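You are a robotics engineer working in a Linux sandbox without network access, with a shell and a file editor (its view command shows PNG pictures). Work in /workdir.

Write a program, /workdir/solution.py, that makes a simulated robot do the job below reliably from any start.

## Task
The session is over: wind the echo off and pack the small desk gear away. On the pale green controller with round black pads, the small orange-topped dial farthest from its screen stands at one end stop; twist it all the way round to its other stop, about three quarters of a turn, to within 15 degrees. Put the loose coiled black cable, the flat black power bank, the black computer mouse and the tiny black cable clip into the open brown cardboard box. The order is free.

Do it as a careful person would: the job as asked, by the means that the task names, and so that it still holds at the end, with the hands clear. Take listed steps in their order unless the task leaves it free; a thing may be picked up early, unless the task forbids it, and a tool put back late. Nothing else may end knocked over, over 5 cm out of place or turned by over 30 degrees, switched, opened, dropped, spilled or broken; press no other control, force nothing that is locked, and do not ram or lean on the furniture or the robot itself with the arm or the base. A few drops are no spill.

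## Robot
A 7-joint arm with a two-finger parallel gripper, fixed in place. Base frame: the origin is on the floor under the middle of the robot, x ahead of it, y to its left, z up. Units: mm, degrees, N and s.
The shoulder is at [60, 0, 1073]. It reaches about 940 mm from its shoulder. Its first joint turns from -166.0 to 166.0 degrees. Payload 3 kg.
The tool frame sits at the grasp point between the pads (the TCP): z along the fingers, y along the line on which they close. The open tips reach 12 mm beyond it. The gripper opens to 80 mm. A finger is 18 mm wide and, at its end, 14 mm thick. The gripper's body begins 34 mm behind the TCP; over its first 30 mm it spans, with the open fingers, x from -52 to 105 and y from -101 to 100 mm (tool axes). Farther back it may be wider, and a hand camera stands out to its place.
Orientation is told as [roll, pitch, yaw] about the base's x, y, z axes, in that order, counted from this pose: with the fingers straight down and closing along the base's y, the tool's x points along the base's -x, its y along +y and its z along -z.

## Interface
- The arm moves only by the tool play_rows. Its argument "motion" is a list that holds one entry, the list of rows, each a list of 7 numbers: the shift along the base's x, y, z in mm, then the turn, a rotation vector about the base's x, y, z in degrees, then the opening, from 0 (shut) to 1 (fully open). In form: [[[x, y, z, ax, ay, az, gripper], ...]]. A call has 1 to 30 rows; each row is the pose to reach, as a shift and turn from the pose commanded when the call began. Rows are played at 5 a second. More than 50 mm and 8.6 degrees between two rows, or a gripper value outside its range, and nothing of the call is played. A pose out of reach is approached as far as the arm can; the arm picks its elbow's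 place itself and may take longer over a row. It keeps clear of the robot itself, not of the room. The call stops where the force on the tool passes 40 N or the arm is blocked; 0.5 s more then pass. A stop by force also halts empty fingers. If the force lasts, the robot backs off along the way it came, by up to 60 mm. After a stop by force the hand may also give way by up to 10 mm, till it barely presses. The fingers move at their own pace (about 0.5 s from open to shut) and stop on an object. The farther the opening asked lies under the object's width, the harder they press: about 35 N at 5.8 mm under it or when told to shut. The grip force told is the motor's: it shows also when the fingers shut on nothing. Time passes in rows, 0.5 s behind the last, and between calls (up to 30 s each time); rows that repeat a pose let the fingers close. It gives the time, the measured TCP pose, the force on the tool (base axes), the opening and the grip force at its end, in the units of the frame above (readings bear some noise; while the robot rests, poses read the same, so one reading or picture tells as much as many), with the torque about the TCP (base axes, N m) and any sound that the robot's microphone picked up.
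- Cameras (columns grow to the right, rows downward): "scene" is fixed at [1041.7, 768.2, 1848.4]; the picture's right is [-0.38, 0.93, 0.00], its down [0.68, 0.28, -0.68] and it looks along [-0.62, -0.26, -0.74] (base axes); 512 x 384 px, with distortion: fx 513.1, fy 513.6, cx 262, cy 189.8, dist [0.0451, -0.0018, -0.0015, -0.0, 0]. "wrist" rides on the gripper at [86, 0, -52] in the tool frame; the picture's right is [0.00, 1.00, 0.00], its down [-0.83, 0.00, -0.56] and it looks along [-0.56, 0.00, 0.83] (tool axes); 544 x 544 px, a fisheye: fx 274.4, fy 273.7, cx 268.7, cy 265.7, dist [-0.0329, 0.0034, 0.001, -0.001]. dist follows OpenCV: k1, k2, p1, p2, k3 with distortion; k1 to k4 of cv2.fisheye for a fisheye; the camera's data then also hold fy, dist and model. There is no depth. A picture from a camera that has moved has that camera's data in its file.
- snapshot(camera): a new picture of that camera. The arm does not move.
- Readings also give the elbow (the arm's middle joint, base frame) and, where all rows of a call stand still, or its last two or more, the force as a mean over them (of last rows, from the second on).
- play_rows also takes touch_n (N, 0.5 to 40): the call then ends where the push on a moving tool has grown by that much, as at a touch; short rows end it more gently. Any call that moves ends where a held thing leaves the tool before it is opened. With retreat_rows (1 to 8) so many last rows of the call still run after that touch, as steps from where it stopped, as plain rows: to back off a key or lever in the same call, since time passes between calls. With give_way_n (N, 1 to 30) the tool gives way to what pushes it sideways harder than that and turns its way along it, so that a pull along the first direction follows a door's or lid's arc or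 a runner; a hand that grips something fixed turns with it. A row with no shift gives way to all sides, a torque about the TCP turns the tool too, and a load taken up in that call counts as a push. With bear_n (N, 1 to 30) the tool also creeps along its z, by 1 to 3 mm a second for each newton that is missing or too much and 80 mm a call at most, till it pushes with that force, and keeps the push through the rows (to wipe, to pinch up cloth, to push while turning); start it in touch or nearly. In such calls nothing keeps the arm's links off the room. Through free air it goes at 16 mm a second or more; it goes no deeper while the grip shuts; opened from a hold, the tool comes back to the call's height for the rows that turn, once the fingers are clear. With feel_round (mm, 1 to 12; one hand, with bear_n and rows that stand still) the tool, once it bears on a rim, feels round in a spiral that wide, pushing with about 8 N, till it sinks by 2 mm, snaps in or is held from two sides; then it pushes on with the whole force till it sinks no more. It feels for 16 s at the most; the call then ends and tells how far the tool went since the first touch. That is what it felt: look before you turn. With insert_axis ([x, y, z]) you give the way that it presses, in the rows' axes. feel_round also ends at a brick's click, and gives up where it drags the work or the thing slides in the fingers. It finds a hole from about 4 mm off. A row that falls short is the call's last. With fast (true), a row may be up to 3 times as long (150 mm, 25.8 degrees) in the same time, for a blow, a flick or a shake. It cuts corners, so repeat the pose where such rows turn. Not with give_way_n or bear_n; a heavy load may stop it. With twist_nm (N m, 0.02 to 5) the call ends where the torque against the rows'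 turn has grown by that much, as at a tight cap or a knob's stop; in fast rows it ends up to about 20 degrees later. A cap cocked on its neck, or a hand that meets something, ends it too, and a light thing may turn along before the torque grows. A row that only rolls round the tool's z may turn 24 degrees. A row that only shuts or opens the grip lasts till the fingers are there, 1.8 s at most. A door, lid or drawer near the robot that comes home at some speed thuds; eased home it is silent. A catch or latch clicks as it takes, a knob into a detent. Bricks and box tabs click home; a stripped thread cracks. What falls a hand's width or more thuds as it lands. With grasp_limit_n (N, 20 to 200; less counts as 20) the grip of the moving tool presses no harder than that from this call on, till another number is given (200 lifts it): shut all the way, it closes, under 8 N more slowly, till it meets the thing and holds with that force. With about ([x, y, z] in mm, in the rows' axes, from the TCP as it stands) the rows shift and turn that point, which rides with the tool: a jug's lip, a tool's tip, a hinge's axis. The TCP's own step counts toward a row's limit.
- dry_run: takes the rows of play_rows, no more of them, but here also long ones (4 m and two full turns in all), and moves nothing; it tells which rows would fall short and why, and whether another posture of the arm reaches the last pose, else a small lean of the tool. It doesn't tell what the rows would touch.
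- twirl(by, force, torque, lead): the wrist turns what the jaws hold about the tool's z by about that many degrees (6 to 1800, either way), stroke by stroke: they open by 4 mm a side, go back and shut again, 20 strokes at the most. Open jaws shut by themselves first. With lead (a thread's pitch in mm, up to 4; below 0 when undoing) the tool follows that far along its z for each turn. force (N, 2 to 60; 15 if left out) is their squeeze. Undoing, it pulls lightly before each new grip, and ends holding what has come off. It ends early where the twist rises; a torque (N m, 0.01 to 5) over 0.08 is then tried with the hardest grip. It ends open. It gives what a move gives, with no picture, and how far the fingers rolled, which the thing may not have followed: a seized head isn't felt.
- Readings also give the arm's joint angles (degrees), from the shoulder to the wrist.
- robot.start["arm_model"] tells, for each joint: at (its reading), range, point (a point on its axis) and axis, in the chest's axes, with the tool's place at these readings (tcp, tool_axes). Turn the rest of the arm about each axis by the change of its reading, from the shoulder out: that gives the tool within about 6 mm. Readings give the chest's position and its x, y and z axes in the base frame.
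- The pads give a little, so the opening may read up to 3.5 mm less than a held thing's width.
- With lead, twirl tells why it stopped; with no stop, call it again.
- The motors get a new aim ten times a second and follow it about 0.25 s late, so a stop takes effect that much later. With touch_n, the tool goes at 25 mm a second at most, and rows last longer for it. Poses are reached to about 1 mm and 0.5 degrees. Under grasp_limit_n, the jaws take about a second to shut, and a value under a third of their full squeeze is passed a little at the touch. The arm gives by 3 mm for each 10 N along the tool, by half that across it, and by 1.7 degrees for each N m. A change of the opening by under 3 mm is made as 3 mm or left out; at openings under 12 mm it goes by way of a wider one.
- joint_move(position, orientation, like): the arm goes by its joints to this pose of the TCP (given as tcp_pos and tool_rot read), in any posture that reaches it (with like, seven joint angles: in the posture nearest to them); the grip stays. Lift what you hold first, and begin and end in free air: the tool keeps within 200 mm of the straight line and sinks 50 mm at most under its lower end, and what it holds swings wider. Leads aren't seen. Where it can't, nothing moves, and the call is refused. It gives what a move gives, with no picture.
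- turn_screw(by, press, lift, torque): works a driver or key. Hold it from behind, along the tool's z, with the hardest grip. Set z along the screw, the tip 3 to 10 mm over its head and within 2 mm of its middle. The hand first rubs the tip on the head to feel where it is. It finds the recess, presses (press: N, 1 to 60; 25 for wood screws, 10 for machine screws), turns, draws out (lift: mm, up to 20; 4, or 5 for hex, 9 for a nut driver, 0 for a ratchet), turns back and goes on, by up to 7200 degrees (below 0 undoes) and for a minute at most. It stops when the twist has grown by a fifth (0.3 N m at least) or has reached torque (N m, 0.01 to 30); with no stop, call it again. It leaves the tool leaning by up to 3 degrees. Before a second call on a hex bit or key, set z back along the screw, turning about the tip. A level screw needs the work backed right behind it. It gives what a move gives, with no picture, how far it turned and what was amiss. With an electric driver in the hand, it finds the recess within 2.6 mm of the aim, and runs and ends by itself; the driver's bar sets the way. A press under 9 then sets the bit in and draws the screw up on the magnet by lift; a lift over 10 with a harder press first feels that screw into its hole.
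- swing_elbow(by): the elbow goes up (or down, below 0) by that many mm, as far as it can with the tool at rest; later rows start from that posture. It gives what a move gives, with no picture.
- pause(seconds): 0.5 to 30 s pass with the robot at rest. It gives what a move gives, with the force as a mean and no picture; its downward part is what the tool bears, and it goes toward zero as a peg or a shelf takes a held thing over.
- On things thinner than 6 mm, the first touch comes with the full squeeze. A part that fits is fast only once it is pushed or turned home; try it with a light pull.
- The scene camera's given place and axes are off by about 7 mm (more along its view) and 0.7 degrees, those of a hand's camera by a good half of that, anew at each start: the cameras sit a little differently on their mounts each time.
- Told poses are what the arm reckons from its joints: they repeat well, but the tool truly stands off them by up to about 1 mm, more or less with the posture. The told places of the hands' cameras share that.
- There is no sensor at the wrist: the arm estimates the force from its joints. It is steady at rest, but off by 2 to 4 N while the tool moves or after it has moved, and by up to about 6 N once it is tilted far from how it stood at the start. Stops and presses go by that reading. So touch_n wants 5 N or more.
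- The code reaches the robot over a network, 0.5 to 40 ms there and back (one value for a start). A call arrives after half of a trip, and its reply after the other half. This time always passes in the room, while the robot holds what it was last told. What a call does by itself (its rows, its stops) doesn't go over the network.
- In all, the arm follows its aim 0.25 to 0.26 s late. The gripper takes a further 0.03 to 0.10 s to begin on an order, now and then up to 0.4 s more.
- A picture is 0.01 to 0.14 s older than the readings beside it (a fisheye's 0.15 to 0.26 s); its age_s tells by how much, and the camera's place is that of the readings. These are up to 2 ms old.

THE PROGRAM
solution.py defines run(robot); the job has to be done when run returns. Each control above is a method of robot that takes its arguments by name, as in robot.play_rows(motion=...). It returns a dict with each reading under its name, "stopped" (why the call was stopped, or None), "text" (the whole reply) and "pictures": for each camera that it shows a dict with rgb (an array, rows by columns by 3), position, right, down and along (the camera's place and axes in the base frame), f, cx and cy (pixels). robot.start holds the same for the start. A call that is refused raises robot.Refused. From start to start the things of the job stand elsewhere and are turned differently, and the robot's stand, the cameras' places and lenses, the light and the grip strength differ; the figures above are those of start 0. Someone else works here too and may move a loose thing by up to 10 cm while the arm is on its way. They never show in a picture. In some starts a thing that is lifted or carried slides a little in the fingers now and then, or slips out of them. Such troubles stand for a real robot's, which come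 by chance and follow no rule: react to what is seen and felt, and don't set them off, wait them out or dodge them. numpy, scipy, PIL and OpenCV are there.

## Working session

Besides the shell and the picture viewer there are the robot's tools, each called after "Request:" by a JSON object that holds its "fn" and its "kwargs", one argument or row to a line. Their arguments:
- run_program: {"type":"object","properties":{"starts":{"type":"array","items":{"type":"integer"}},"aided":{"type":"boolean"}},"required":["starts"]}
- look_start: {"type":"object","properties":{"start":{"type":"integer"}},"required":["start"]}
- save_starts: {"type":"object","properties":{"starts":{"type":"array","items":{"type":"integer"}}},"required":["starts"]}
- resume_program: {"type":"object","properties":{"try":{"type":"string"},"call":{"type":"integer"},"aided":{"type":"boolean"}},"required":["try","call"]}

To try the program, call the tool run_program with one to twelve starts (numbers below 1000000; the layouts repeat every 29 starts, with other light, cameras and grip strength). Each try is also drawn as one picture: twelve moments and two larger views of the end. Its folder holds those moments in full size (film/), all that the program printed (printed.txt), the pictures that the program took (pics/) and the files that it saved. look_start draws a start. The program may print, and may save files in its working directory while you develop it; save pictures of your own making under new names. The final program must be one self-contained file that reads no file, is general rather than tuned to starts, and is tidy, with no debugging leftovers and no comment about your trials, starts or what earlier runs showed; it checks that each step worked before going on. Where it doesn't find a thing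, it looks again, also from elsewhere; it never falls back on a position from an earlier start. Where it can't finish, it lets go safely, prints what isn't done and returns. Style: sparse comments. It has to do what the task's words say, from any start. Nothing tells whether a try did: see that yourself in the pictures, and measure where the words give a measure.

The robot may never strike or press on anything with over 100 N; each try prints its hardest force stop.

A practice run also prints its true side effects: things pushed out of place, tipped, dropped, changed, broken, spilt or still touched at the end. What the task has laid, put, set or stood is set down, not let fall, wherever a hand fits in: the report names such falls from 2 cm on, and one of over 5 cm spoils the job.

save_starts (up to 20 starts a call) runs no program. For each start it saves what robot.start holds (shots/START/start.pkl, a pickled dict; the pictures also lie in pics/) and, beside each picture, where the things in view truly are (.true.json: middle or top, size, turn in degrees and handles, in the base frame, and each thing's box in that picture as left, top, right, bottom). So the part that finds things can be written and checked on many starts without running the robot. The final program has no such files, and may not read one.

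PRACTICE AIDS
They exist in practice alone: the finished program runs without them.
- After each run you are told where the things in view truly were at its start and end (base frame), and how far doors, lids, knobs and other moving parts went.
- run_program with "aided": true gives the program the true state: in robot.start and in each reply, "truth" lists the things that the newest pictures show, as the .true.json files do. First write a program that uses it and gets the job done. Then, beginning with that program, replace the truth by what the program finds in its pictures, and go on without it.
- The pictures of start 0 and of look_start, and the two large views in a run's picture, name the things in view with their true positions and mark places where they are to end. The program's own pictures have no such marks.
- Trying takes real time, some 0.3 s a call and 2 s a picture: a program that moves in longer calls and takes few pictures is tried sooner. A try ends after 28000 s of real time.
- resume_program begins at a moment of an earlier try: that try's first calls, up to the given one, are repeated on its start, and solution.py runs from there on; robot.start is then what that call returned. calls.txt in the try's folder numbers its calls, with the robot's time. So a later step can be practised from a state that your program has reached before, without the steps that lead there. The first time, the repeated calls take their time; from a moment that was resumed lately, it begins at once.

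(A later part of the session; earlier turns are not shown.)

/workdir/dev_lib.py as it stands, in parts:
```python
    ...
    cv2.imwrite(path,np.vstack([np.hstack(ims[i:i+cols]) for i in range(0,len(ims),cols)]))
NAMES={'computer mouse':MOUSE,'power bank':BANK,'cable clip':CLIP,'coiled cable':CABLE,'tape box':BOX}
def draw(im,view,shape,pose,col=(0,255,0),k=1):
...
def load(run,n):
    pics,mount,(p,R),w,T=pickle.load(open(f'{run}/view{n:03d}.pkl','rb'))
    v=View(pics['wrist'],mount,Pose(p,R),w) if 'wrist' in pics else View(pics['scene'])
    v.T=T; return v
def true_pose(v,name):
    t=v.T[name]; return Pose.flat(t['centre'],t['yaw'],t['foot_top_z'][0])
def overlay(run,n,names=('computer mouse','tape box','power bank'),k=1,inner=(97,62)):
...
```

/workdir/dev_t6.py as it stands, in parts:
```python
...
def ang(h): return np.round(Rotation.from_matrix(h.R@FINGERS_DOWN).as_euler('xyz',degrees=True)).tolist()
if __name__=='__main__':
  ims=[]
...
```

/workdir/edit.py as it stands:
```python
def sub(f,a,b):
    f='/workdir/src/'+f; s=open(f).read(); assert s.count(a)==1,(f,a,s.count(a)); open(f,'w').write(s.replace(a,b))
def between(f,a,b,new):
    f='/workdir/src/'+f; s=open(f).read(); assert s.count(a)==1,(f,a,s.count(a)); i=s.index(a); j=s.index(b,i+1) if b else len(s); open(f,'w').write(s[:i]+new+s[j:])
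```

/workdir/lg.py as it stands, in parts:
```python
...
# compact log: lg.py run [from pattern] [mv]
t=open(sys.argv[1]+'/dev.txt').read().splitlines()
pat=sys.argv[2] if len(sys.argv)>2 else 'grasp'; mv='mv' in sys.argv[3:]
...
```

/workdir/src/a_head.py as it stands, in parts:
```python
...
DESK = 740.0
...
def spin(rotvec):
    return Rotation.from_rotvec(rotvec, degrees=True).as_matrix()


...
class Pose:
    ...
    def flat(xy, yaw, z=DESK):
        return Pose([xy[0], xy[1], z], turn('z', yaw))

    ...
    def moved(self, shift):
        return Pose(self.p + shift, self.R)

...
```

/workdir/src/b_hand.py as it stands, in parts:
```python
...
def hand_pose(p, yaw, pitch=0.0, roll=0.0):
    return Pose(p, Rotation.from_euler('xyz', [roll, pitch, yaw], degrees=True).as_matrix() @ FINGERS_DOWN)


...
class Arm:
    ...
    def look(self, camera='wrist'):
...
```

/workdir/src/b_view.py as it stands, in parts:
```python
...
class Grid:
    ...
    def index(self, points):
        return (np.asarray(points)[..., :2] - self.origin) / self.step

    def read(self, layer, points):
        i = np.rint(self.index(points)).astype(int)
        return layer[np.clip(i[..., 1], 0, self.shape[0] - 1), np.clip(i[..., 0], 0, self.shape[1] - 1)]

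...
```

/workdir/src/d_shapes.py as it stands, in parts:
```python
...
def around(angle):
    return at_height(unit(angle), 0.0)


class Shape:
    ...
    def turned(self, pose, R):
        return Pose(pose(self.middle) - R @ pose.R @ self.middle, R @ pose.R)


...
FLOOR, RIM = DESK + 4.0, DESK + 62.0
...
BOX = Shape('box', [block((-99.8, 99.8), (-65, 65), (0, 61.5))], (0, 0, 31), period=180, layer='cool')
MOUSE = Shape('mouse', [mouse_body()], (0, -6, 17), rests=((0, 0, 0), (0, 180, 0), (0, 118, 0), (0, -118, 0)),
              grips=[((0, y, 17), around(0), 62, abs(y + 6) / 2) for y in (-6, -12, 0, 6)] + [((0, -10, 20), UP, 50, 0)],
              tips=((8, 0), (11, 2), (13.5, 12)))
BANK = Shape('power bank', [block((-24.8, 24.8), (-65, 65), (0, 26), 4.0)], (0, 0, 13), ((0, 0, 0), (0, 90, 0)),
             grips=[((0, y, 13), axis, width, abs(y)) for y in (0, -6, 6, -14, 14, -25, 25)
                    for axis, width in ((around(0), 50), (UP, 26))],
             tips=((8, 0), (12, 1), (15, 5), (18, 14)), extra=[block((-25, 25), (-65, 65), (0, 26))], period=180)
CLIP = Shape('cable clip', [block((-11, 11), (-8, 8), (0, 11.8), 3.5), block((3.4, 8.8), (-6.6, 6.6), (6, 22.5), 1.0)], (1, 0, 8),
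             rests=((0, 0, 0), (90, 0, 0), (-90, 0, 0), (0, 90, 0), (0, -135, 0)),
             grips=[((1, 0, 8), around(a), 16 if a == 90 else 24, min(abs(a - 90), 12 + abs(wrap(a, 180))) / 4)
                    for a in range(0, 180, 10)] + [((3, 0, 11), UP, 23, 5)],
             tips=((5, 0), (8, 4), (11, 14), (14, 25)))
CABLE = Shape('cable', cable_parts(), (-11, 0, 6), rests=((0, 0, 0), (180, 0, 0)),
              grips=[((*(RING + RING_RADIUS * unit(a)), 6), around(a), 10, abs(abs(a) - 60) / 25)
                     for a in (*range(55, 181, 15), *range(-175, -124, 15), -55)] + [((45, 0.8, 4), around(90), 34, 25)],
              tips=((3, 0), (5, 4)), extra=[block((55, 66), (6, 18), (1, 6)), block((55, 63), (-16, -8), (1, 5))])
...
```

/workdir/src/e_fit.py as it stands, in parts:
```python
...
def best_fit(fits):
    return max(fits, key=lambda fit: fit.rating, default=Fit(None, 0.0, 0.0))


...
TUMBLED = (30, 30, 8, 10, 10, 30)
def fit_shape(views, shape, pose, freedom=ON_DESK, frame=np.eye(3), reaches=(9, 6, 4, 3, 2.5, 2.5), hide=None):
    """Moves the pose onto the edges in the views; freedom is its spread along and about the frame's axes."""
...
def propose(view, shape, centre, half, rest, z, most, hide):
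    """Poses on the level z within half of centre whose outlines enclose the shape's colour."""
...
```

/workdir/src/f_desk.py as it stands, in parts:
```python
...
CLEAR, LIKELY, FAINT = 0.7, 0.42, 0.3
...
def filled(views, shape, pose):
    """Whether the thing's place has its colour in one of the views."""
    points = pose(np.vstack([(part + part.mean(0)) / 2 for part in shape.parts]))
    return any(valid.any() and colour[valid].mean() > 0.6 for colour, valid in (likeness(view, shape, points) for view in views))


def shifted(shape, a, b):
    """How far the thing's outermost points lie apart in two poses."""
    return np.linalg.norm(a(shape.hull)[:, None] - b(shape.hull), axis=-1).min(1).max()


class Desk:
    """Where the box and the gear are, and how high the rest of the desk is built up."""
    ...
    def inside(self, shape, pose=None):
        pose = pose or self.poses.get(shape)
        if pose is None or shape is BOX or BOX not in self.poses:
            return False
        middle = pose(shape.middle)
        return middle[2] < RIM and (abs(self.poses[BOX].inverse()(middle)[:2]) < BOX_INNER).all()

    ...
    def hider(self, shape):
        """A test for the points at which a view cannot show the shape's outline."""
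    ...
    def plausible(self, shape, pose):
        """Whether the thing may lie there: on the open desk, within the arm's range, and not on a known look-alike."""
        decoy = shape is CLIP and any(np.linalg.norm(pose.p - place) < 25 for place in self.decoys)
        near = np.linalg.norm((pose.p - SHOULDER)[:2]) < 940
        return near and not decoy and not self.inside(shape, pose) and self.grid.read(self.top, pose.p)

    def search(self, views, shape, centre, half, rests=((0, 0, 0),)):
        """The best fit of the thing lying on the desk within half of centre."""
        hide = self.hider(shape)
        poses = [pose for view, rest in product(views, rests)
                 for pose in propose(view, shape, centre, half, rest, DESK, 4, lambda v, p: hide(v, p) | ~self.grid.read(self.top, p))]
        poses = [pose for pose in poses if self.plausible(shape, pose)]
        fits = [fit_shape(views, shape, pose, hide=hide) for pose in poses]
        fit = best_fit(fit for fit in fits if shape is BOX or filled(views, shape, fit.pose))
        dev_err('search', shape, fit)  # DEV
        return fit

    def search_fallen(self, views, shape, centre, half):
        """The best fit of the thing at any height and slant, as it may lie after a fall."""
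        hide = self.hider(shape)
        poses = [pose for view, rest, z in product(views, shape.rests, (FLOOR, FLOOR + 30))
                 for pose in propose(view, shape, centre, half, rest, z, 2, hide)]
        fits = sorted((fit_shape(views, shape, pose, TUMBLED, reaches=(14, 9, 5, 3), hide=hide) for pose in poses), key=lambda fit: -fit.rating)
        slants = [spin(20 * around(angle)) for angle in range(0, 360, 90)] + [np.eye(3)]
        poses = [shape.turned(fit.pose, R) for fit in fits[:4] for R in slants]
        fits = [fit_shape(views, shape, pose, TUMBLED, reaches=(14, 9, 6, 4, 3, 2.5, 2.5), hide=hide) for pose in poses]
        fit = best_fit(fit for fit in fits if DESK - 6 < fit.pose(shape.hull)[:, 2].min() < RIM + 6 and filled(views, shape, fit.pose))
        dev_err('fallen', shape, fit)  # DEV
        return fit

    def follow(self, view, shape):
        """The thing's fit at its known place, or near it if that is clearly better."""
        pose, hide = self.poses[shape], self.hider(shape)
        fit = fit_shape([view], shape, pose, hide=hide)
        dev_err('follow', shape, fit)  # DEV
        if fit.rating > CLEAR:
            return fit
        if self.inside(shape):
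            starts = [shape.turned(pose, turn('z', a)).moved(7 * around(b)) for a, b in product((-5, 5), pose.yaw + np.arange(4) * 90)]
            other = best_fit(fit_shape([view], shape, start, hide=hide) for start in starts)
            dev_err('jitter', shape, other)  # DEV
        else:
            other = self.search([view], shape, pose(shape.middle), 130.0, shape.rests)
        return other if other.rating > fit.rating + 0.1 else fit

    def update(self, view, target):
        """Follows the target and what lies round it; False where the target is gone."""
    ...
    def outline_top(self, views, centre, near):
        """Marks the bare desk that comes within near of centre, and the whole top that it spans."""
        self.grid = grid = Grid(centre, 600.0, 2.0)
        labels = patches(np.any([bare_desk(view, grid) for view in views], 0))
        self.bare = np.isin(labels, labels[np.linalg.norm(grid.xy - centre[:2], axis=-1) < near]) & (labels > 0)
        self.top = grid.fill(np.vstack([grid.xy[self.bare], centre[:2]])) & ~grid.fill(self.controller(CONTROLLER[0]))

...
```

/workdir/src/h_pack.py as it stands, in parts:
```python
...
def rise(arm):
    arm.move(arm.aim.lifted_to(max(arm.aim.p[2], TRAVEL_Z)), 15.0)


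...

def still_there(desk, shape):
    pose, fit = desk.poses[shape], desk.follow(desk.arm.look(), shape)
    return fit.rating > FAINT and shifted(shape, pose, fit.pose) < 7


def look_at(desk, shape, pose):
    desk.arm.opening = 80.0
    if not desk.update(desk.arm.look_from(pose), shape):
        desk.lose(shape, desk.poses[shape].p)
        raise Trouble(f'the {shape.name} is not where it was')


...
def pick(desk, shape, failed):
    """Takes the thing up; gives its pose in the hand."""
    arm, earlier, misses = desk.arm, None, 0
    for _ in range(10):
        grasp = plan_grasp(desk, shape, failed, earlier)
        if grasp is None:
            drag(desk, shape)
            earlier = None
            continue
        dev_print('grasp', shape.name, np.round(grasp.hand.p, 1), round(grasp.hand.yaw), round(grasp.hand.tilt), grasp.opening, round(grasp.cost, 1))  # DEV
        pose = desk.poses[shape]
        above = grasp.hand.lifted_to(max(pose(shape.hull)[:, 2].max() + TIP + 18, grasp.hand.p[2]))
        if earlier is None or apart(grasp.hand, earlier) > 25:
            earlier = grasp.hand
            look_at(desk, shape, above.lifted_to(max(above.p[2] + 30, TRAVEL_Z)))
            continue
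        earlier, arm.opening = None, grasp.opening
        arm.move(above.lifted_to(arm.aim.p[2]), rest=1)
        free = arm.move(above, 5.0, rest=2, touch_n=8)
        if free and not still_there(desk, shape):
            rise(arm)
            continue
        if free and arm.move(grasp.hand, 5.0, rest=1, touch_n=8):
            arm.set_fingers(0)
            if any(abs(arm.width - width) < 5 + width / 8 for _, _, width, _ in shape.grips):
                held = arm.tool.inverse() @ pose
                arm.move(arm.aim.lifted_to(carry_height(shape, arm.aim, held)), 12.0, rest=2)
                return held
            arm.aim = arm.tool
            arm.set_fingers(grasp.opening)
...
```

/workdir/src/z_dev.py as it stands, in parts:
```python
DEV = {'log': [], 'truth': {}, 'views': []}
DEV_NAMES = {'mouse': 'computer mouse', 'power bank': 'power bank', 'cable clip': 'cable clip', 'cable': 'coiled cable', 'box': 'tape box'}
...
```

View /workdir/v/a.png

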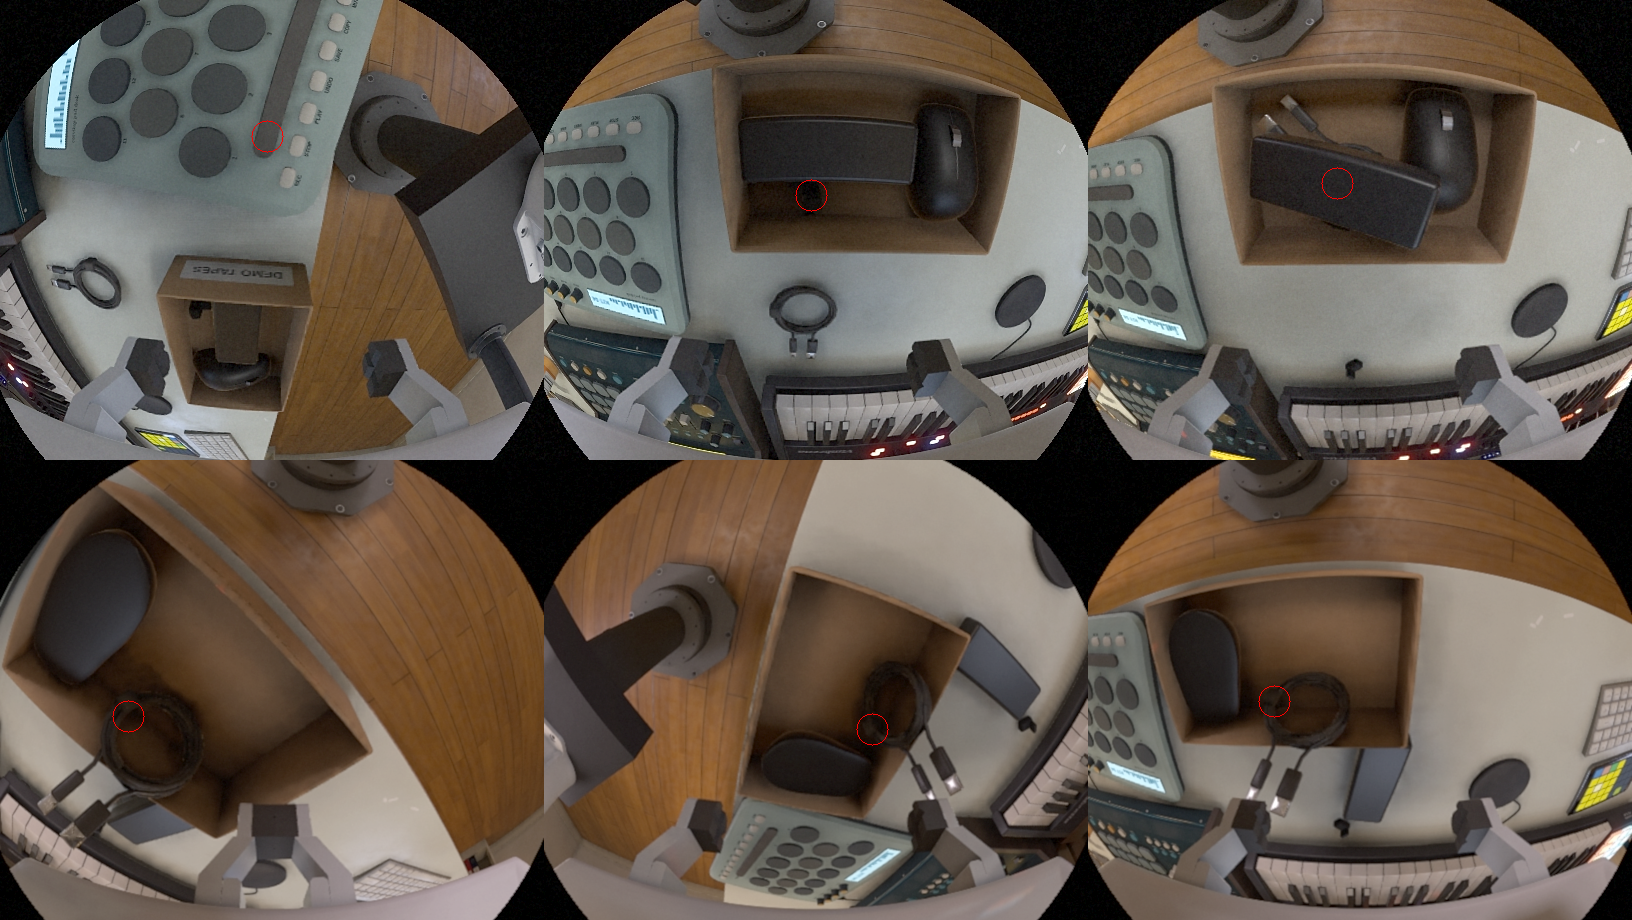

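```bash
cd /workdir; cat > e.py <<'EOF'
from edit import *
between('h_pack.py', "def still_there", "def look_at", '''def still_there(desk, shape):
    """False where a last look shows that the thing has been moved."""
    pose = desk.poses[shape]
    fit = fit_shape([desk.arm.look()], shape, pose, hide=desk.hider(shape))
    dev_err('still', shape, fit)  # DEV
    return fit.seen < 0.35 or (fit.score > FAINT and shifted(shape, pose, fit.pose) < 7)


''')
sub('h_pack.py', "arm, earlier, misses = desk.arm, None, 0", "arm, earlier, doubted, misses = desk.arm, None, None, 0")
sub('h_pack.py', """        if free and not still_there(desk, shape):
            rise(arm)
""", """        if free and (doubted is None or shifted(shape, pose, doubted) > 7) and not still_there(desk, shape):
            doubted = pose
            rise(arm)
""")
between('f_desk.py', "    def search_fallen", "    def follow", '''    def search_fallen(self, views, shape, centre, half, rests):
        """The best fit of the thing at any height and slant near these rests, as it may lie after a fall."""
        hide = self.hider(shape)
        poses = [pose for view, rest, z in product(views, rests, (FLOOR, FLOOR + 30) if rests is shape.rests else (FLOOR + 8,))
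                 for pose in propose(view, shape, centre, half, rest, z, 2, hide) if self.plausible(shape, pose)]
        fits = sorted((fit_shape(views, shape, pose, TUMBLED, reaches=(14, 9, 5, 3), hide=hide) for pose in poses), key=lambda fit: -fit.rating)
        slants = [spin(20 * around(angle)) for angle in range(0, 360, 90)] + [np.eye(3)]
        poses = [shape.turned(fit.pose, R) for fit in fits[:4] for R in slants]
        fits = [fit_shape(views, shape, pose, TUMBLED, reaches=(14, 9, 6, 4, 3, 2.5, 2.5), hide=hide) for pose in poses]
        fit = best_fit(fit for fit in fits if DESK - 6 < fit.pose(shape.hull)[:, 2].min() < RIM + 6 and filled(views, shape, fit.pose))
        dev_err('fallen', shape, fit)  # DEV
        return fit

''')
sub('f_desk.py', """Whether the thing may lie there: on the open desk, within""", """Whether the thing may lie there: over the desk, within""")
sub('f_desk.py', "return near and not decoy and not self.inside(shape, pose) and self.grid.read(self.top, pose.p)", "return near and not decoy and self.grid.read(self.top, pose(shape.middle))")
sub('f_desk.py', "poses = [pose for pose in poses if self.plausible(shape, pose)]", "poses = [pose for pose in poses if self.plausible(shape, pose) and not self.inside(shape, pose)]")
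EOF
python e.py
cat > dev_t8.py <<'EOF'
from dev_lib import *
import re,sys,time
from multiprocessing import Pool
SH={'mouse':MOUSE,'power bank':BANK,'cable clip':CLIP,'cable':CABLE}
def cases():
    out=[]
    for run in sorted(glob.glob('runs/01[026]_*')+glob.glob('runs/01[7-9]_*')):
        n=0; seen=set()
        for l in open(run+'/dev.txt'):
            if l.startswith('  look'): n=int(l.split()[1])
            m=re.match(r'fallen (mouse|power bank|cable clip|cable) ',l)
            if m and m[1] not in seen: seen.add(m[1]); out.append((run,n,m[1]))
    return out
def setup(c):
    run,n,name=c; views=[load(run,k) for k in range(n-3,n+1)]; T={}
    for k in range(1,n+1):
        try: T.update(pickle.load(open(f'{run}/view{k:03d}.pkl','rb'))[4])
        except Exception: pass
    cal=[l for l in open(run+'/dev.txt') if l.startswith('cal')][-1]; x=eval(cal[4:cal.index(']')+1])
    d=Desk(type("A",(),{"aim":hand_pose((0,0,0),45),'width':10})(),Pose.flat(x[6:8],x[8],0.)); sh=SH[name]
    for nm,s in NAMES.items():
        if s is not sh and nm in T and T[nm]['tilt']==0: d.poses[s]=Pose.flat(T[nm]['centre'],T[nm]['yaw'],T[nm]['foot_top_z'][0])
    sv=[load(run,k) for k in range(7,12)]
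    d.outline_top(sv,d.poses[BOX].p,200.)
    place=np.mean([v.eye for v in views],0)
    for nm,s in NAMES.items():
        if s is not sh and s not in d.poses and nm in T:
            f=d.search_fallen(views,s,T[nm]['centre'],40.,s.rests)
            if f.rating>0.4: d.poses[s]=f.pose
    return d,views,sh,place,T[DEV_NAMES[name]]
def dev_err(*a): pass
import dev_lib; dev_lib.dev_err=dev_err
def rep(sh,f,t):
    if f.pose is None: return 'None'
    c=f.pose([0,0,{'mouse':21.5,'power bank':13,'cable clip':11.5,'cable':7}[sh.name]])
    return f'{f.rating:.2f} e{np.linalg.norm(c-t["centre"]):.0f}'
def one(c):
    d,views,sh,place,t=setup(c); t0=time.time()
    f=d.search_fallen(views,sh,place,130.,sh.rests); t1=time.time(); out=f'{c[0][5:]} {c[2]} tt{t["tilt"]} z{t["centre"][2]:.0f}: {rep(sh,f,t)} {t1-t0:.0f}s'
    if f.rating<CLEAR:
        a=50 if sh is CABLE else 35
        g=d.search_fallen(views,sh,place,130.,[a*around(b) for b in range(0,sh.period,60 if sh is CABLE else 90)]); out+=f' | {rep(sh,g,t)} {time.time()-t1:.0f}s'
    return out
if __name__=='__main__':
    cv2.setNumThreads(1)
    for o in Pool(4).imap(one,cases()): print(o,flush=True)
EOF
nproc; OMP_NUM_THREADS=1 timeout 570 python dev_t8.py
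```

```text
2
010_start2 mouse tt0 z765: 0.80 e3 44s
010_start2 cable tt42 z785: 0.47 e2 35s | 0.35 e6 40s
010_start5 mouse tt0 z765: 0.78 e1 45s
010_start5 cable tt61 z794: 0.41 e7 36s | 0.57 e2 43s
010_start5 power bank tt0 z757: 0.64 e4 12s | 0.64 e4 8s
010_start7 mouse tt119 z765: 0.64 e2 35s | 0.49 e12 21s
010_start7 power bank tt140 z778: 0.32 e60 12s | None 5s
012_start2 mouse tt0 z765: 0.79 e2 38s
012_start2 cable tt148 z762: 0.76 e2 29s
012_start2 power bank tt0 z771: 0.34 e43 12s | None 6s
012_start2 cable clip tt26 z791: 0.89 e155 20s
012_start7 mouse tt119 z765: 0.71 e2 39s
012_start7 cable tt180 z747: 0.65 e2 31s | 0.57 e3 38s
012_start7 cable clip tt90 z752: 0.60 e1 16s | 0.53 e33 8s
016_start31 mouse tt0 z765: 0.80 e3 35s
016_start31 power bank tt8 z762: 0.86 e3 12s
016_start31 cable clip tt90 z755: 0.39 e152 17s | 0.32 e135 9s
016_start36 mouse tt171 z763: 0.69 e1 37s | 0.57 e25 17s
016_start36 cable tt0 z751: 0.69 e1 29s | 0.69 e1 38s
016_start36 power bank tt15 z779: 0.55 e8 11s | None 4s
016_start36 cable clip tt16 z796: 0.70 e98 18s
016_start45 mouse tt0 z765: 0.73 e4 37s
016_start45 cable tt0 z751: 0.71 e1 28s
016_start45 power bank tt17 z780: 0.69 e131 14s | None 6s
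016_start47 mouse tt171 z763: 0.74 e1 34s
016_start47 cable tt63 z795: None 22s | 0.52 e2 15s
016_start47 power bank tt0 z757: 0.58 e5 11s | 0.56 e7 5s
016_start47 cable clip tt142 z751: 0.72 e123 14s
```

```bash
cd /workdir && wc -l src/* && cat src/a_head.py src/b_hand.py src/b_view.py
```

```text
   86 src/a_head.py
  152 src/b_hand.py
  165 src/b_view.py
   73 src/c_ctl.py
   96 src/c_dial.py
   90 src/d_shapes.py
  148 src/e_fit.py
  215 src/f_desk.py
  176 src/g_plan.py
  246 src/h_pack.py
   77 src/y_run.py
   61 src/z_dev.py
 1585 total
"""Winds the echo dial of the pad controller off and packs the small desk gear into the box."""
from itertools import product

import cv2
import numpy as np
from scipy import ndimage
from scipy.optimize import least_squares
from scipy.spatial import ConvexHull
from scipy.spatial.transform import Rotation

UP = np.array([0.0, 0.0, 1.0])
DESK = 740.0
SHOULDER = np.array([60.0, 0.0, 1073.0])
FINGERS_DOWN = np.diag([-1.0, 1.0, -1.0])
CAMERA_AT = np.array([86.0, 0.0, -52.0])

# The controller in its own frame: x along its rows, y toward the dials.
PADS = np.array([(x + 50.0 * k, y) for x, y in ((-111.8, -58.4), (-86.8, -12.4), (-111.8, 33.6)) for k in range(5)])
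DIALS = np.array([(28.1 + 31.0 * k, 89.6) for k in range(4)])
SCREEN = np.array([-60.0, 88.0])
PAD_Z, PAD_RADIUS = DESK + 22.5, 20.0
DIAL_Z, DIAL_RADIUS = DESK + 36.0, 5.8


class Trouble(Exception):
    """A step that could not be done."""


def wrap(angle, period=360.0):
    return (angle + period / 2) % period - period / 2


def unit(angle):
    a = np.radians(angle)
    return np.stack([np.cos(a), np.sin(a)], -1)


def bearing(v):
    return np.degrees(np.arctan2(v[..., 1], v[..., 0]))


def turn(axis, angle):
    return Rotation.from_euler(axis, angle, degrees=True).as_matrix()


def spin(rotvec):
    return Rotation.from_rotvec(rotvec, degrees=True).as_matrix()


def at_height(xy, z):
    xy = np.asarray(xy, float)[..., :2]
    return np.concatenate([xy, np.broadcast_to(z, xy.shape[:-1])[..., None]], -1)


class Pose:
    def __init__(self, p, R):
        self.p, self.R = np.array(p, float), np.array(R, float)

    @staticmethod
    def flat(xy, yaw, z=DESK):
        return Pose([xy[0], xy[1], z], turn('z', yaw))

    def __call__(self, points):
        return np.asarray(points, float) @ self.R.T + self.p

    def __matmul__(self, other):
        return Pose(self(other.p), self.R @ other.R)

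    def inverse(self):
        return Pose(-self.p @ self.R, self.R.T)

    def moved(self, shift):
        return Pose(self.p + shift, self.R)

    def lifted_to(self, z):
        return Pose([self.p[0], self.p[1], z], self.R)

    @property
    def yaw(self):
        return bearing(self.R[:, 1]) - 90.0

    @property
    def tilt(self):
        return np.degrees(np.arccos(min(1.0, abs(self.R[2, 2]))))


# ---------------------------------------------------------------- the arm

TIP, PALM = 12.7, 33.5
TRAVEL_Z = DESK + 125.0


def hand_blocks(opening):
    """Convex pieces of the two fingers, in the tool frame."""
    levels = [(TIP, 0.0, 14.5, 9.0), (-7.0, 0.0, 16.0, 9.0), (-22.5, 8.0, 26.5, 10.5), (-PALM, 0.0, 26.5, 10.5)]
    return [np.array([(x * w, side * (opening / 2 + y), z) for z, y0, y1, w in pair for y in (y0, y1) for x in (-1, 1)])
            for side in (-1, 1) for pair in zip(levels, levels[1:])]


def sheet(xs, ys, z, spacing=7.0):
    xs, ys = (np.linspace(a, b, int(np.ceil((b - a) / spacing)) + 1) for a, b in (xs, ys))
    return np.array([(x, y, z) for x in xs for y in ys])


def finger_points(opening):
    levels = [(TIP, 0.0, 14.5), (3.0, 0.0, 15.0), (-7.0, 0.0, 16.0), (-12.0, 5.0, 19.5), (-17.0, 9.0, 23.0), (-22.5, 12.0, 26.5)]
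    half = np.vstack([sheet((-9.5, 9.5), (opening / 2 + y0, opening / 2 + y1), z) for z, y0, y1 in levels])
    return np.vstack([half, half * [1, -1, 1]])


BODY_POINTS = np.vstack([
    sheet((-24, 24), (-101, 101), -PALM), sheet((-32, 32), (-103, 103), -55.0, 12.0),
    sheet((62, 105), (-22, 22), -PALM), sheet((24, 62), (-15, 15), -48.0), sheet((-52, -24), (-20, 20), -36.0),
    sheet((-55, 55), (-60, 60), -95.0, 14.0)])


def hand_pose(p, yaw, pitch=0.0, roll=0.0):
    return Pose(p, Rotation.from_euler('xyz', [roll, pitch, yaw], degrees=True).as_matrix() @ FINGERS_DOWN)


def stretch(p, fingers):
    """How far the wrist has to be from the shoulder; the arm manages about 715 mm."""
    d = p - 207.0 * fingers - SHOULDER
    along = (d * fingers).sum(-1)
    return np.hypot(np.sqrt(np.maximum((d * d).sum(-1) - along ** 2, 0)) - 88.0, along)


def wrist_points(pose):
    """The underside of the arm's wrist, which hangs low behind a leaning hand."""
    fingers = pose.R[:, 2]
    back = pose.p - 207.0 * fingers
    inward = SHOULDER - back - (SHOULDER - back) @ fingers * fingers
    inward /= np.linalg.norm(inward)
    centres = np.array([back + 70 * fingers, back] + [back + 88 * inward + side * np.cross(fingers, inward) for side in (-82, 0, 82)])
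    dome = np.vstack([at_height(r * unit(np.arange(0, 360, 15)), -np.sqrt(62 ** 2 - r * r)) for r in (0, 12, 24, 36, 48, 58)])
    return (centres[:, None] + dome).reshape(-1, 3)


def twist(p, yaw):
    """The turn of the last joint from the middle of its range; it manages about 160 degrees either way."""
    return wrap(yaw - bearing(p - SHOULDER) - 45.0)


def within_reach(pose):
    """The pose, drawn toward the robot as far as it has to be."""
    inward = -at_height(unit(bearing(pose.p - SHOULDER)), 0.0)
    while stretch(pose.p, pose.R[:, 2]) > 705 and np.linalg.norm((pose.p - SHOULDER)[:2]) > 400:
        pose = pose.moved(5 * inward)
    return pose


def camera_over(xy, yaw, z):
    """The upright hand pose that puts the camera over xy."""
    p = at_height(np.asarray(xy)[:2] + CAMERA_AT[0] * unit(yaw), z)
    now = twist(p, yaw)
    return within_reach(hand_pose(p, yaw + np.clip(now, -150, 150) - now))


def pose_terms(pose):
    """Position, lean and yaw, the yaw unwrapped so that the last joint stays in its range."""
    axis = np.cross(-UP, pose.R[:, 2])
    lean = axis / (np.linalg.norm(axis) + 1e-12) * pose.tilt
    yaw = Pose(pose.p, spin(-lean) @ pose.R).yaw
    return np.r_[pose.p, lean[:2], bearing(pose.p - SHOULDER) + 45.0 + twist(pose.p, yaw)]


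def path(start, goal, step, turn_step):
    a, b = pose_terms(start), pose_terms(goal)
    ends = [(bearing(q[:2] - SHOULDER[:2]), np.linalg.norm(q[:2] - SHOULDER[:2])) for q in (a, b)]
    swing = abs(ends[1][0] - ends[0][0])
    length = np.linalg.norm(b[:3] - a[:3]) * (1 + swing / 400 if swing > 40 else 1)
    n = int(np.ceil(max(length / step, np.linalg.norm(b[3:] - a[3:]) / turn_step, 1)))
    poses = []
    for share in np.arange(1, n + 1) / n:
        q = a + share * (b - a)
        if swing > 40:
            azimuth, radius = np.array(ends[0]) + share * (np.array(ends[1]) - ends[0])
            q[:2] = SHOULDER[:2] + radius * unit(azimuth)
        poses.append(Pose(q[:3], spin([q[3], q[4], 0.0]) @ turn('z', q[5]) @ FINGERS_DOWN))
    return poses


class Arm:
    def __init__(self, robot):
        self.robot, self.mount = robot, np.zeros(6)
        self.note(robot.start)
        self.aim, self.opening = self.tool, 80.0

    def note(self, reply):
        roll, pitch, yaw = reply['tool_rot']
        self.tool = hand_pose(reply['tcp_pos'], yaw, pitch, roll)
        self.width, self.stopped = reply['width'], reply['stopped']
        self.force = np.array(reply.get('mean force', reply['ft_force']))
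        self.reply = reply  # DEV

    def play(self, poses, **options):
        """Plays the poses as rows; False where the arm was stopped or fell short."""
        for first in range(0, len(poses), 20):
            chunk = poses[first:first + 20]
            rows = [[*(pose.p - self.aim.p), *Rotation.from_matrix(pose.R @ self.aim.R.T).as_rotvec(degrees=True),
                     self.opening / 80.0] for pose in chunk]
            self.note(self.robot.play_rows(motion=[np.array(rows).tolist()], **options))
            self.aim = chunk[-1]
            dev_move(self, options)  # DEV
            if self.stopped:
                self.aim = self.tool
                return False
        return np.linalg.norm(self.tool.p - self.aim.p) < 6.0

    def move(self, goal, step=40.0, turn_step=8.0, rest=0, **options):
        return self.play(path(self.aim, goal, step, turn_step) + [goal] * rest, **options)

    def travel(self, goal, step=40.0, rest=2):
        """Up, across and down, clear of all that stands on the desk."""
        level = max(min(self.aim.p[2], goal.p[2]), TRAVEL_Z - 20 + 0.5 * max(self.aim.tilt, goal.tilt))
        stops = [self.aim] + [pose.lifted_to(level) for pose in (self.aim, goal) if pose.p[2] < level - 1] + [goal]
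        return self.play([pose for a, b in zip(stops, stops[1:]) for pose in path(a, b, step, 8.0)] + [goal] * rest)

    def set_fingers(self, opening, force=200):
        self.opening = float(np.clip(opening, 0, 80))
        self.play([self.aim] * (7 if self.opening == 0 else 3), grasp_limit_n=force)

    def look(self, camera='wrist'):
        # After a stop or a pressing move the robot's own aim can differ from the one kept here.
        if np.linalg.norm(self.tool.p - self.aim.p) > 1.8:
            self.aim = self.tool
        reply = self.robot.snapshot(camera=camera)
        dev_look(self, reply)  # DEV
        picture = reply['pictures'][camera]
        return View(picture, self.mount, self.tool, self.width) if camera == 'wrist' else View(picture)

    def look_from(self, pose):
        for _ in range(2):
            if self.travel(pose):
                break
        return self.look()


# ---------------------------------------------------------------- pictures

class View:
    """A picture with its camera; mount corrects the told place and axes."""

    def __init__(self, picture, mount=None, tool=None, opening=80.0):
        self.rgb = picture['rgb'].astype(np.float32)
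        self.fisheye = picture['model'] == 'fisheye'
        self.focal = np.array([picture['f'], picture['fy']])
        self.centre = np.array([picture['cx'], picture['cy']])
        self.dist = np.array(picture['dist'], float)
        u, _, vt = np.linalg.svd(np.array([picture[k] for k in ('right', 'down', 'along')], float).T)
        self.told = Pose(picture['position'], u @ vt)
        self.tool, self.opening = tool, opening
        self.remount(np.zeros(6) if mount is None else mount)
        logs = np.log(cv2.GaussianBlur(self.rgb, (0, 0), 0.7) + 6.0)
        self.light = logs.mean(-1)
        self.warm = cv2.GaussianBlur(logs[..., 0] - logs[..., 2], (0, 0), 0.6)
        self.cool = -self.warm
        # Pale desk and brown card are alike in tone; black plastic is far lower.
        self.tone = logs[..., 0] + 0.5 * np.clip(self.warm - 0.15, 0, 1)
        self.rough = ndimage.gaussian_gradient_magnitude(self.light, 0.8)
        self.valid = self._clear_of_hand()

    def remount(self, mount):
        self.camera = self.told @ Pose(mount[:3], spin(mount[3:]))
        self.eye = self.camera.p

    def pixels(self, points):
        x, y, z = np.moveaxis((points - self.eye) @ self.camera.R, -1, 0)
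        d = self.dist
        if self.fisheye:
            r = np.hypot(x, y) + 1e-9
            t = np.minimum(np.arctan2(r, z), 1.6)
            s = t * t
            k = t * (1 + s * (d[0] + s * (d[1] + s * (d[2] + s * d[3])))) / r
            u, v = x * k, y * k
        else:
            z = np.maximum(z, 1.0)
            x, y = x / z, y / z
            s = np.minimum(x * x + y * y, 1.5)
            k = 1 + s * (d[0] + s * (d[1] + s * d[4]))
            u = x * k + 2 * d[2] * x * y + d[3] * (s + 2 * x * x)
            v = y * k + d[2] * (s + 2 * y * y) + 2 * d[3] * x * y
        return np.stack([u, v], -1) * self.focal + self.centre

    def cast(self, points, z):
        """Where the lines of sight through these points meet the level z."""
        ray = points - self.eye
        return self.eye + ray * ((z - self.eye[2]) / np.minimum(ray[..., 2:], -1.0))

    def sample(self, points, *layers):
        uv = self.pixels(points).astype(np.float32)
        flat = uv.reshape(-1, uv.shape[-2], 2) if uv.ndim > 1 else uv.reshape(1, 1, 2)
        out = [cv2.remap(getattr(self, name), flat, None, cv2.INTER_LINEAR).reshape(uv.shape[:-1]) for name in layers]
        return out if len(out) > 1 else out[0]

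    def _clear_of_hand(self):
        h, w = self.light.shape
        mask = np.zeros((h, w), np.uint8)
        mask[2:-2, 2:-2] = 1
        if self.fisheye:
            rows, cols = np.mgrid[:h, :w]
            mask[np.hypot(cols - self.centre[0], rows - self.centre[1]) > 0.985 * self.focal[0]] = 0
        if self.fisheye and self.tool is not None:
            hand = np.zeros((h, w), np.uint8)
            for block in hand_blocks(self.opening):
                uv = self.pixels(self.tool(block)).astype(np.float32)
                cv2.fillConvexPoly(hand, np.round(cv2.convexHull(uv)).astype(np.int32), 1)
            edge = self.pixels(self.tool([(22.0, y, -33.0) for y in np.linspace(-160, 160, 33)]))
            cv2.fillPoly(hand, [np.round(np.vstack([edge, [(w, h), (0, h)]])).astype(np.int32)], 1)
            mask[cv2.dilate(hand, np.ones((9, 9), np.uint8)) > 0] = 0
        return mask.astype(np.float32)


class Grid:
    """A level patch of the room, as an array."""

    def __init__(self, centre, half, step):
        self.step = step
        half = np.broadcast_to(half, 2)
        self.origin = np.asarray(centre, float)[:2] - half
        nx, ny = (2 * half / step).astype(int) + 1
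        self.shape = (ny, nx)
        self.xy = self.origin + step * np.stack(np.meshgrid(np.arange(nx), np.arange(ny)), -1)

    def index(self, points):
        return (np.asarray(points)[..., :2] - self.origin) / self.step

    def read(self, layer, points):
        i = np.rint(self.index(points)).astype(int)
        return layer[np.clip(i[..., 1], 0, self.shape[0] - 1), np.clip(i[..., 0], 0, self.shape[1] - 1)]

    def fill(self, *point_sets):
        mask = np.zeros(self.shape, np.uint8)
        for points in point_sets:
            hull = cv2.convexHull(self.index(points).astype(np.float32))
            cv2.fillConvexPoly(mask, np.round(hull * 16).astype(np.int32), 1, shift=4)
        return mask > 0

    def grow(self, layer, radius):
        return cv2.dilate(layer.astype(np.float32), disc(radius / self.step)).astype(layer.dtype)

    def build(self, heights, parts):
        """Raises the heights to the tops of these convex parts."""
        for part in parts:
            mask = self.fill(part)
            planes = ConvexHull(part).equations
            planes = planes[planes[:, 2] > 0.05]
            top = (-(self.xy[mask] @ planes[:, :2].T + planes[:, 3]) / planes[:, 2]).min(1)
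            heights[mask] = np.maximum(heights[mask], np.clip(top, part[:, 2].mean(), part[:, 2].max()))


def disc(radius):
    n = int(np.ceil(radius))
    return (np.hypot(*np.mgrid[-n:n + 1, -n:n + 1]) <= radius + 0.01).astype(np.uint8)


def peaks(score, radius, floor, most):
    rows, cols = np.nonzero((score >= cv2.dilate(score, disc(radius))) & (score > floor))
    order = np.argsort(-score[rows, cols])[:most]
    return rows[order], cols[order]


def find_edges(view, points, normals, reach, layer, sign=1.0):
    """For each point, how far along its normal the layer steps up, and by how much."""
    pixel = np.median(np.linalg.norm(points - view.eye, axis=1)) / view.focal[0]
    step = pixel / 2
    n = int(reach / step) + 5
    offsets = np.arange(-n, n + 1) * step
    along = np.cross(normals, UP)
    lines = points[:, None] + offsets[:, None] * normals[:, None]
    profile, valid = view.sample(np.stack([lines + k * pixel * along[:, None] for k in (-1, 0, 1)]), layer, 'valid')
    profile, valid = sign * profile.mean(0), valid.min(0) > 0.99
    slope, plain = (ndimage.gaussian_filter1d(p, 1.6, axis=1, order=1, mode='nearest') for p in (profile, np.exp(profile)))
    slope[~ndimage.minimum_filter1d(valid, 9, axis=1)] = 0
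    k = np.arange(len(points))
    i = 3 + np.argmax((slope * np.exp(-0.5 * (offsets / reach) ** 2))[:, 3:-3], axis=1)
    height = np.maximum(slope[k, i], 0) * 7
    # The logarithm picks the edge; the plain brightness places it without bias.
    i = i - 1 + np.argmax(plain[k[:, None], i[:, None] + np.arange(-1, 3)], axis=1)
    a, b, c = plain[k, i - 1], plain[k, i], plain[k, i + 1]
    shift = np.clip(0.5 * (a - c) / np.minimum(a - 2 * b + c, -1e-9), -1, 1)
    return offsets[i] + shift * step, height, valid[:, n - 4:n + 5].all(1)


def find_circle(view, centre, radius, reach, layer, sign):
    """The middle of a level disc near centre, or None."""
    centre = np.array(centre, float)
    normals = at_height(unit(np.arange(0, 360, 9.0)), 0.0)
    design = np.c_[normals[:, :2], np.ones(len(normals))]
    for span in (reach, reach / 2, reach / 3):
        offset, height, seen = find_edges(view, centre + radius * normals, normals, span, layer, sign)
        if seen.mean() < 0.95 or np.median(height) < 0.08:
            return None
        weight = np.ones(len(normals))
        for _ in range(5):
            x = np.linalg.lstsq(design * weight[:, None], offset * weight, rcond=None)[0]
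            miss = design @ x - offset
            weight = 1 / np.hypot(1, miss / (0.03 * radius + 0.1))
        centre[:2] += x[:2]
    good = np.median(abs(miss)) < 0.04 * radius + 0.15 and abs(x[2]) < 0.1 * radius + 1
    return centre if good else None
```

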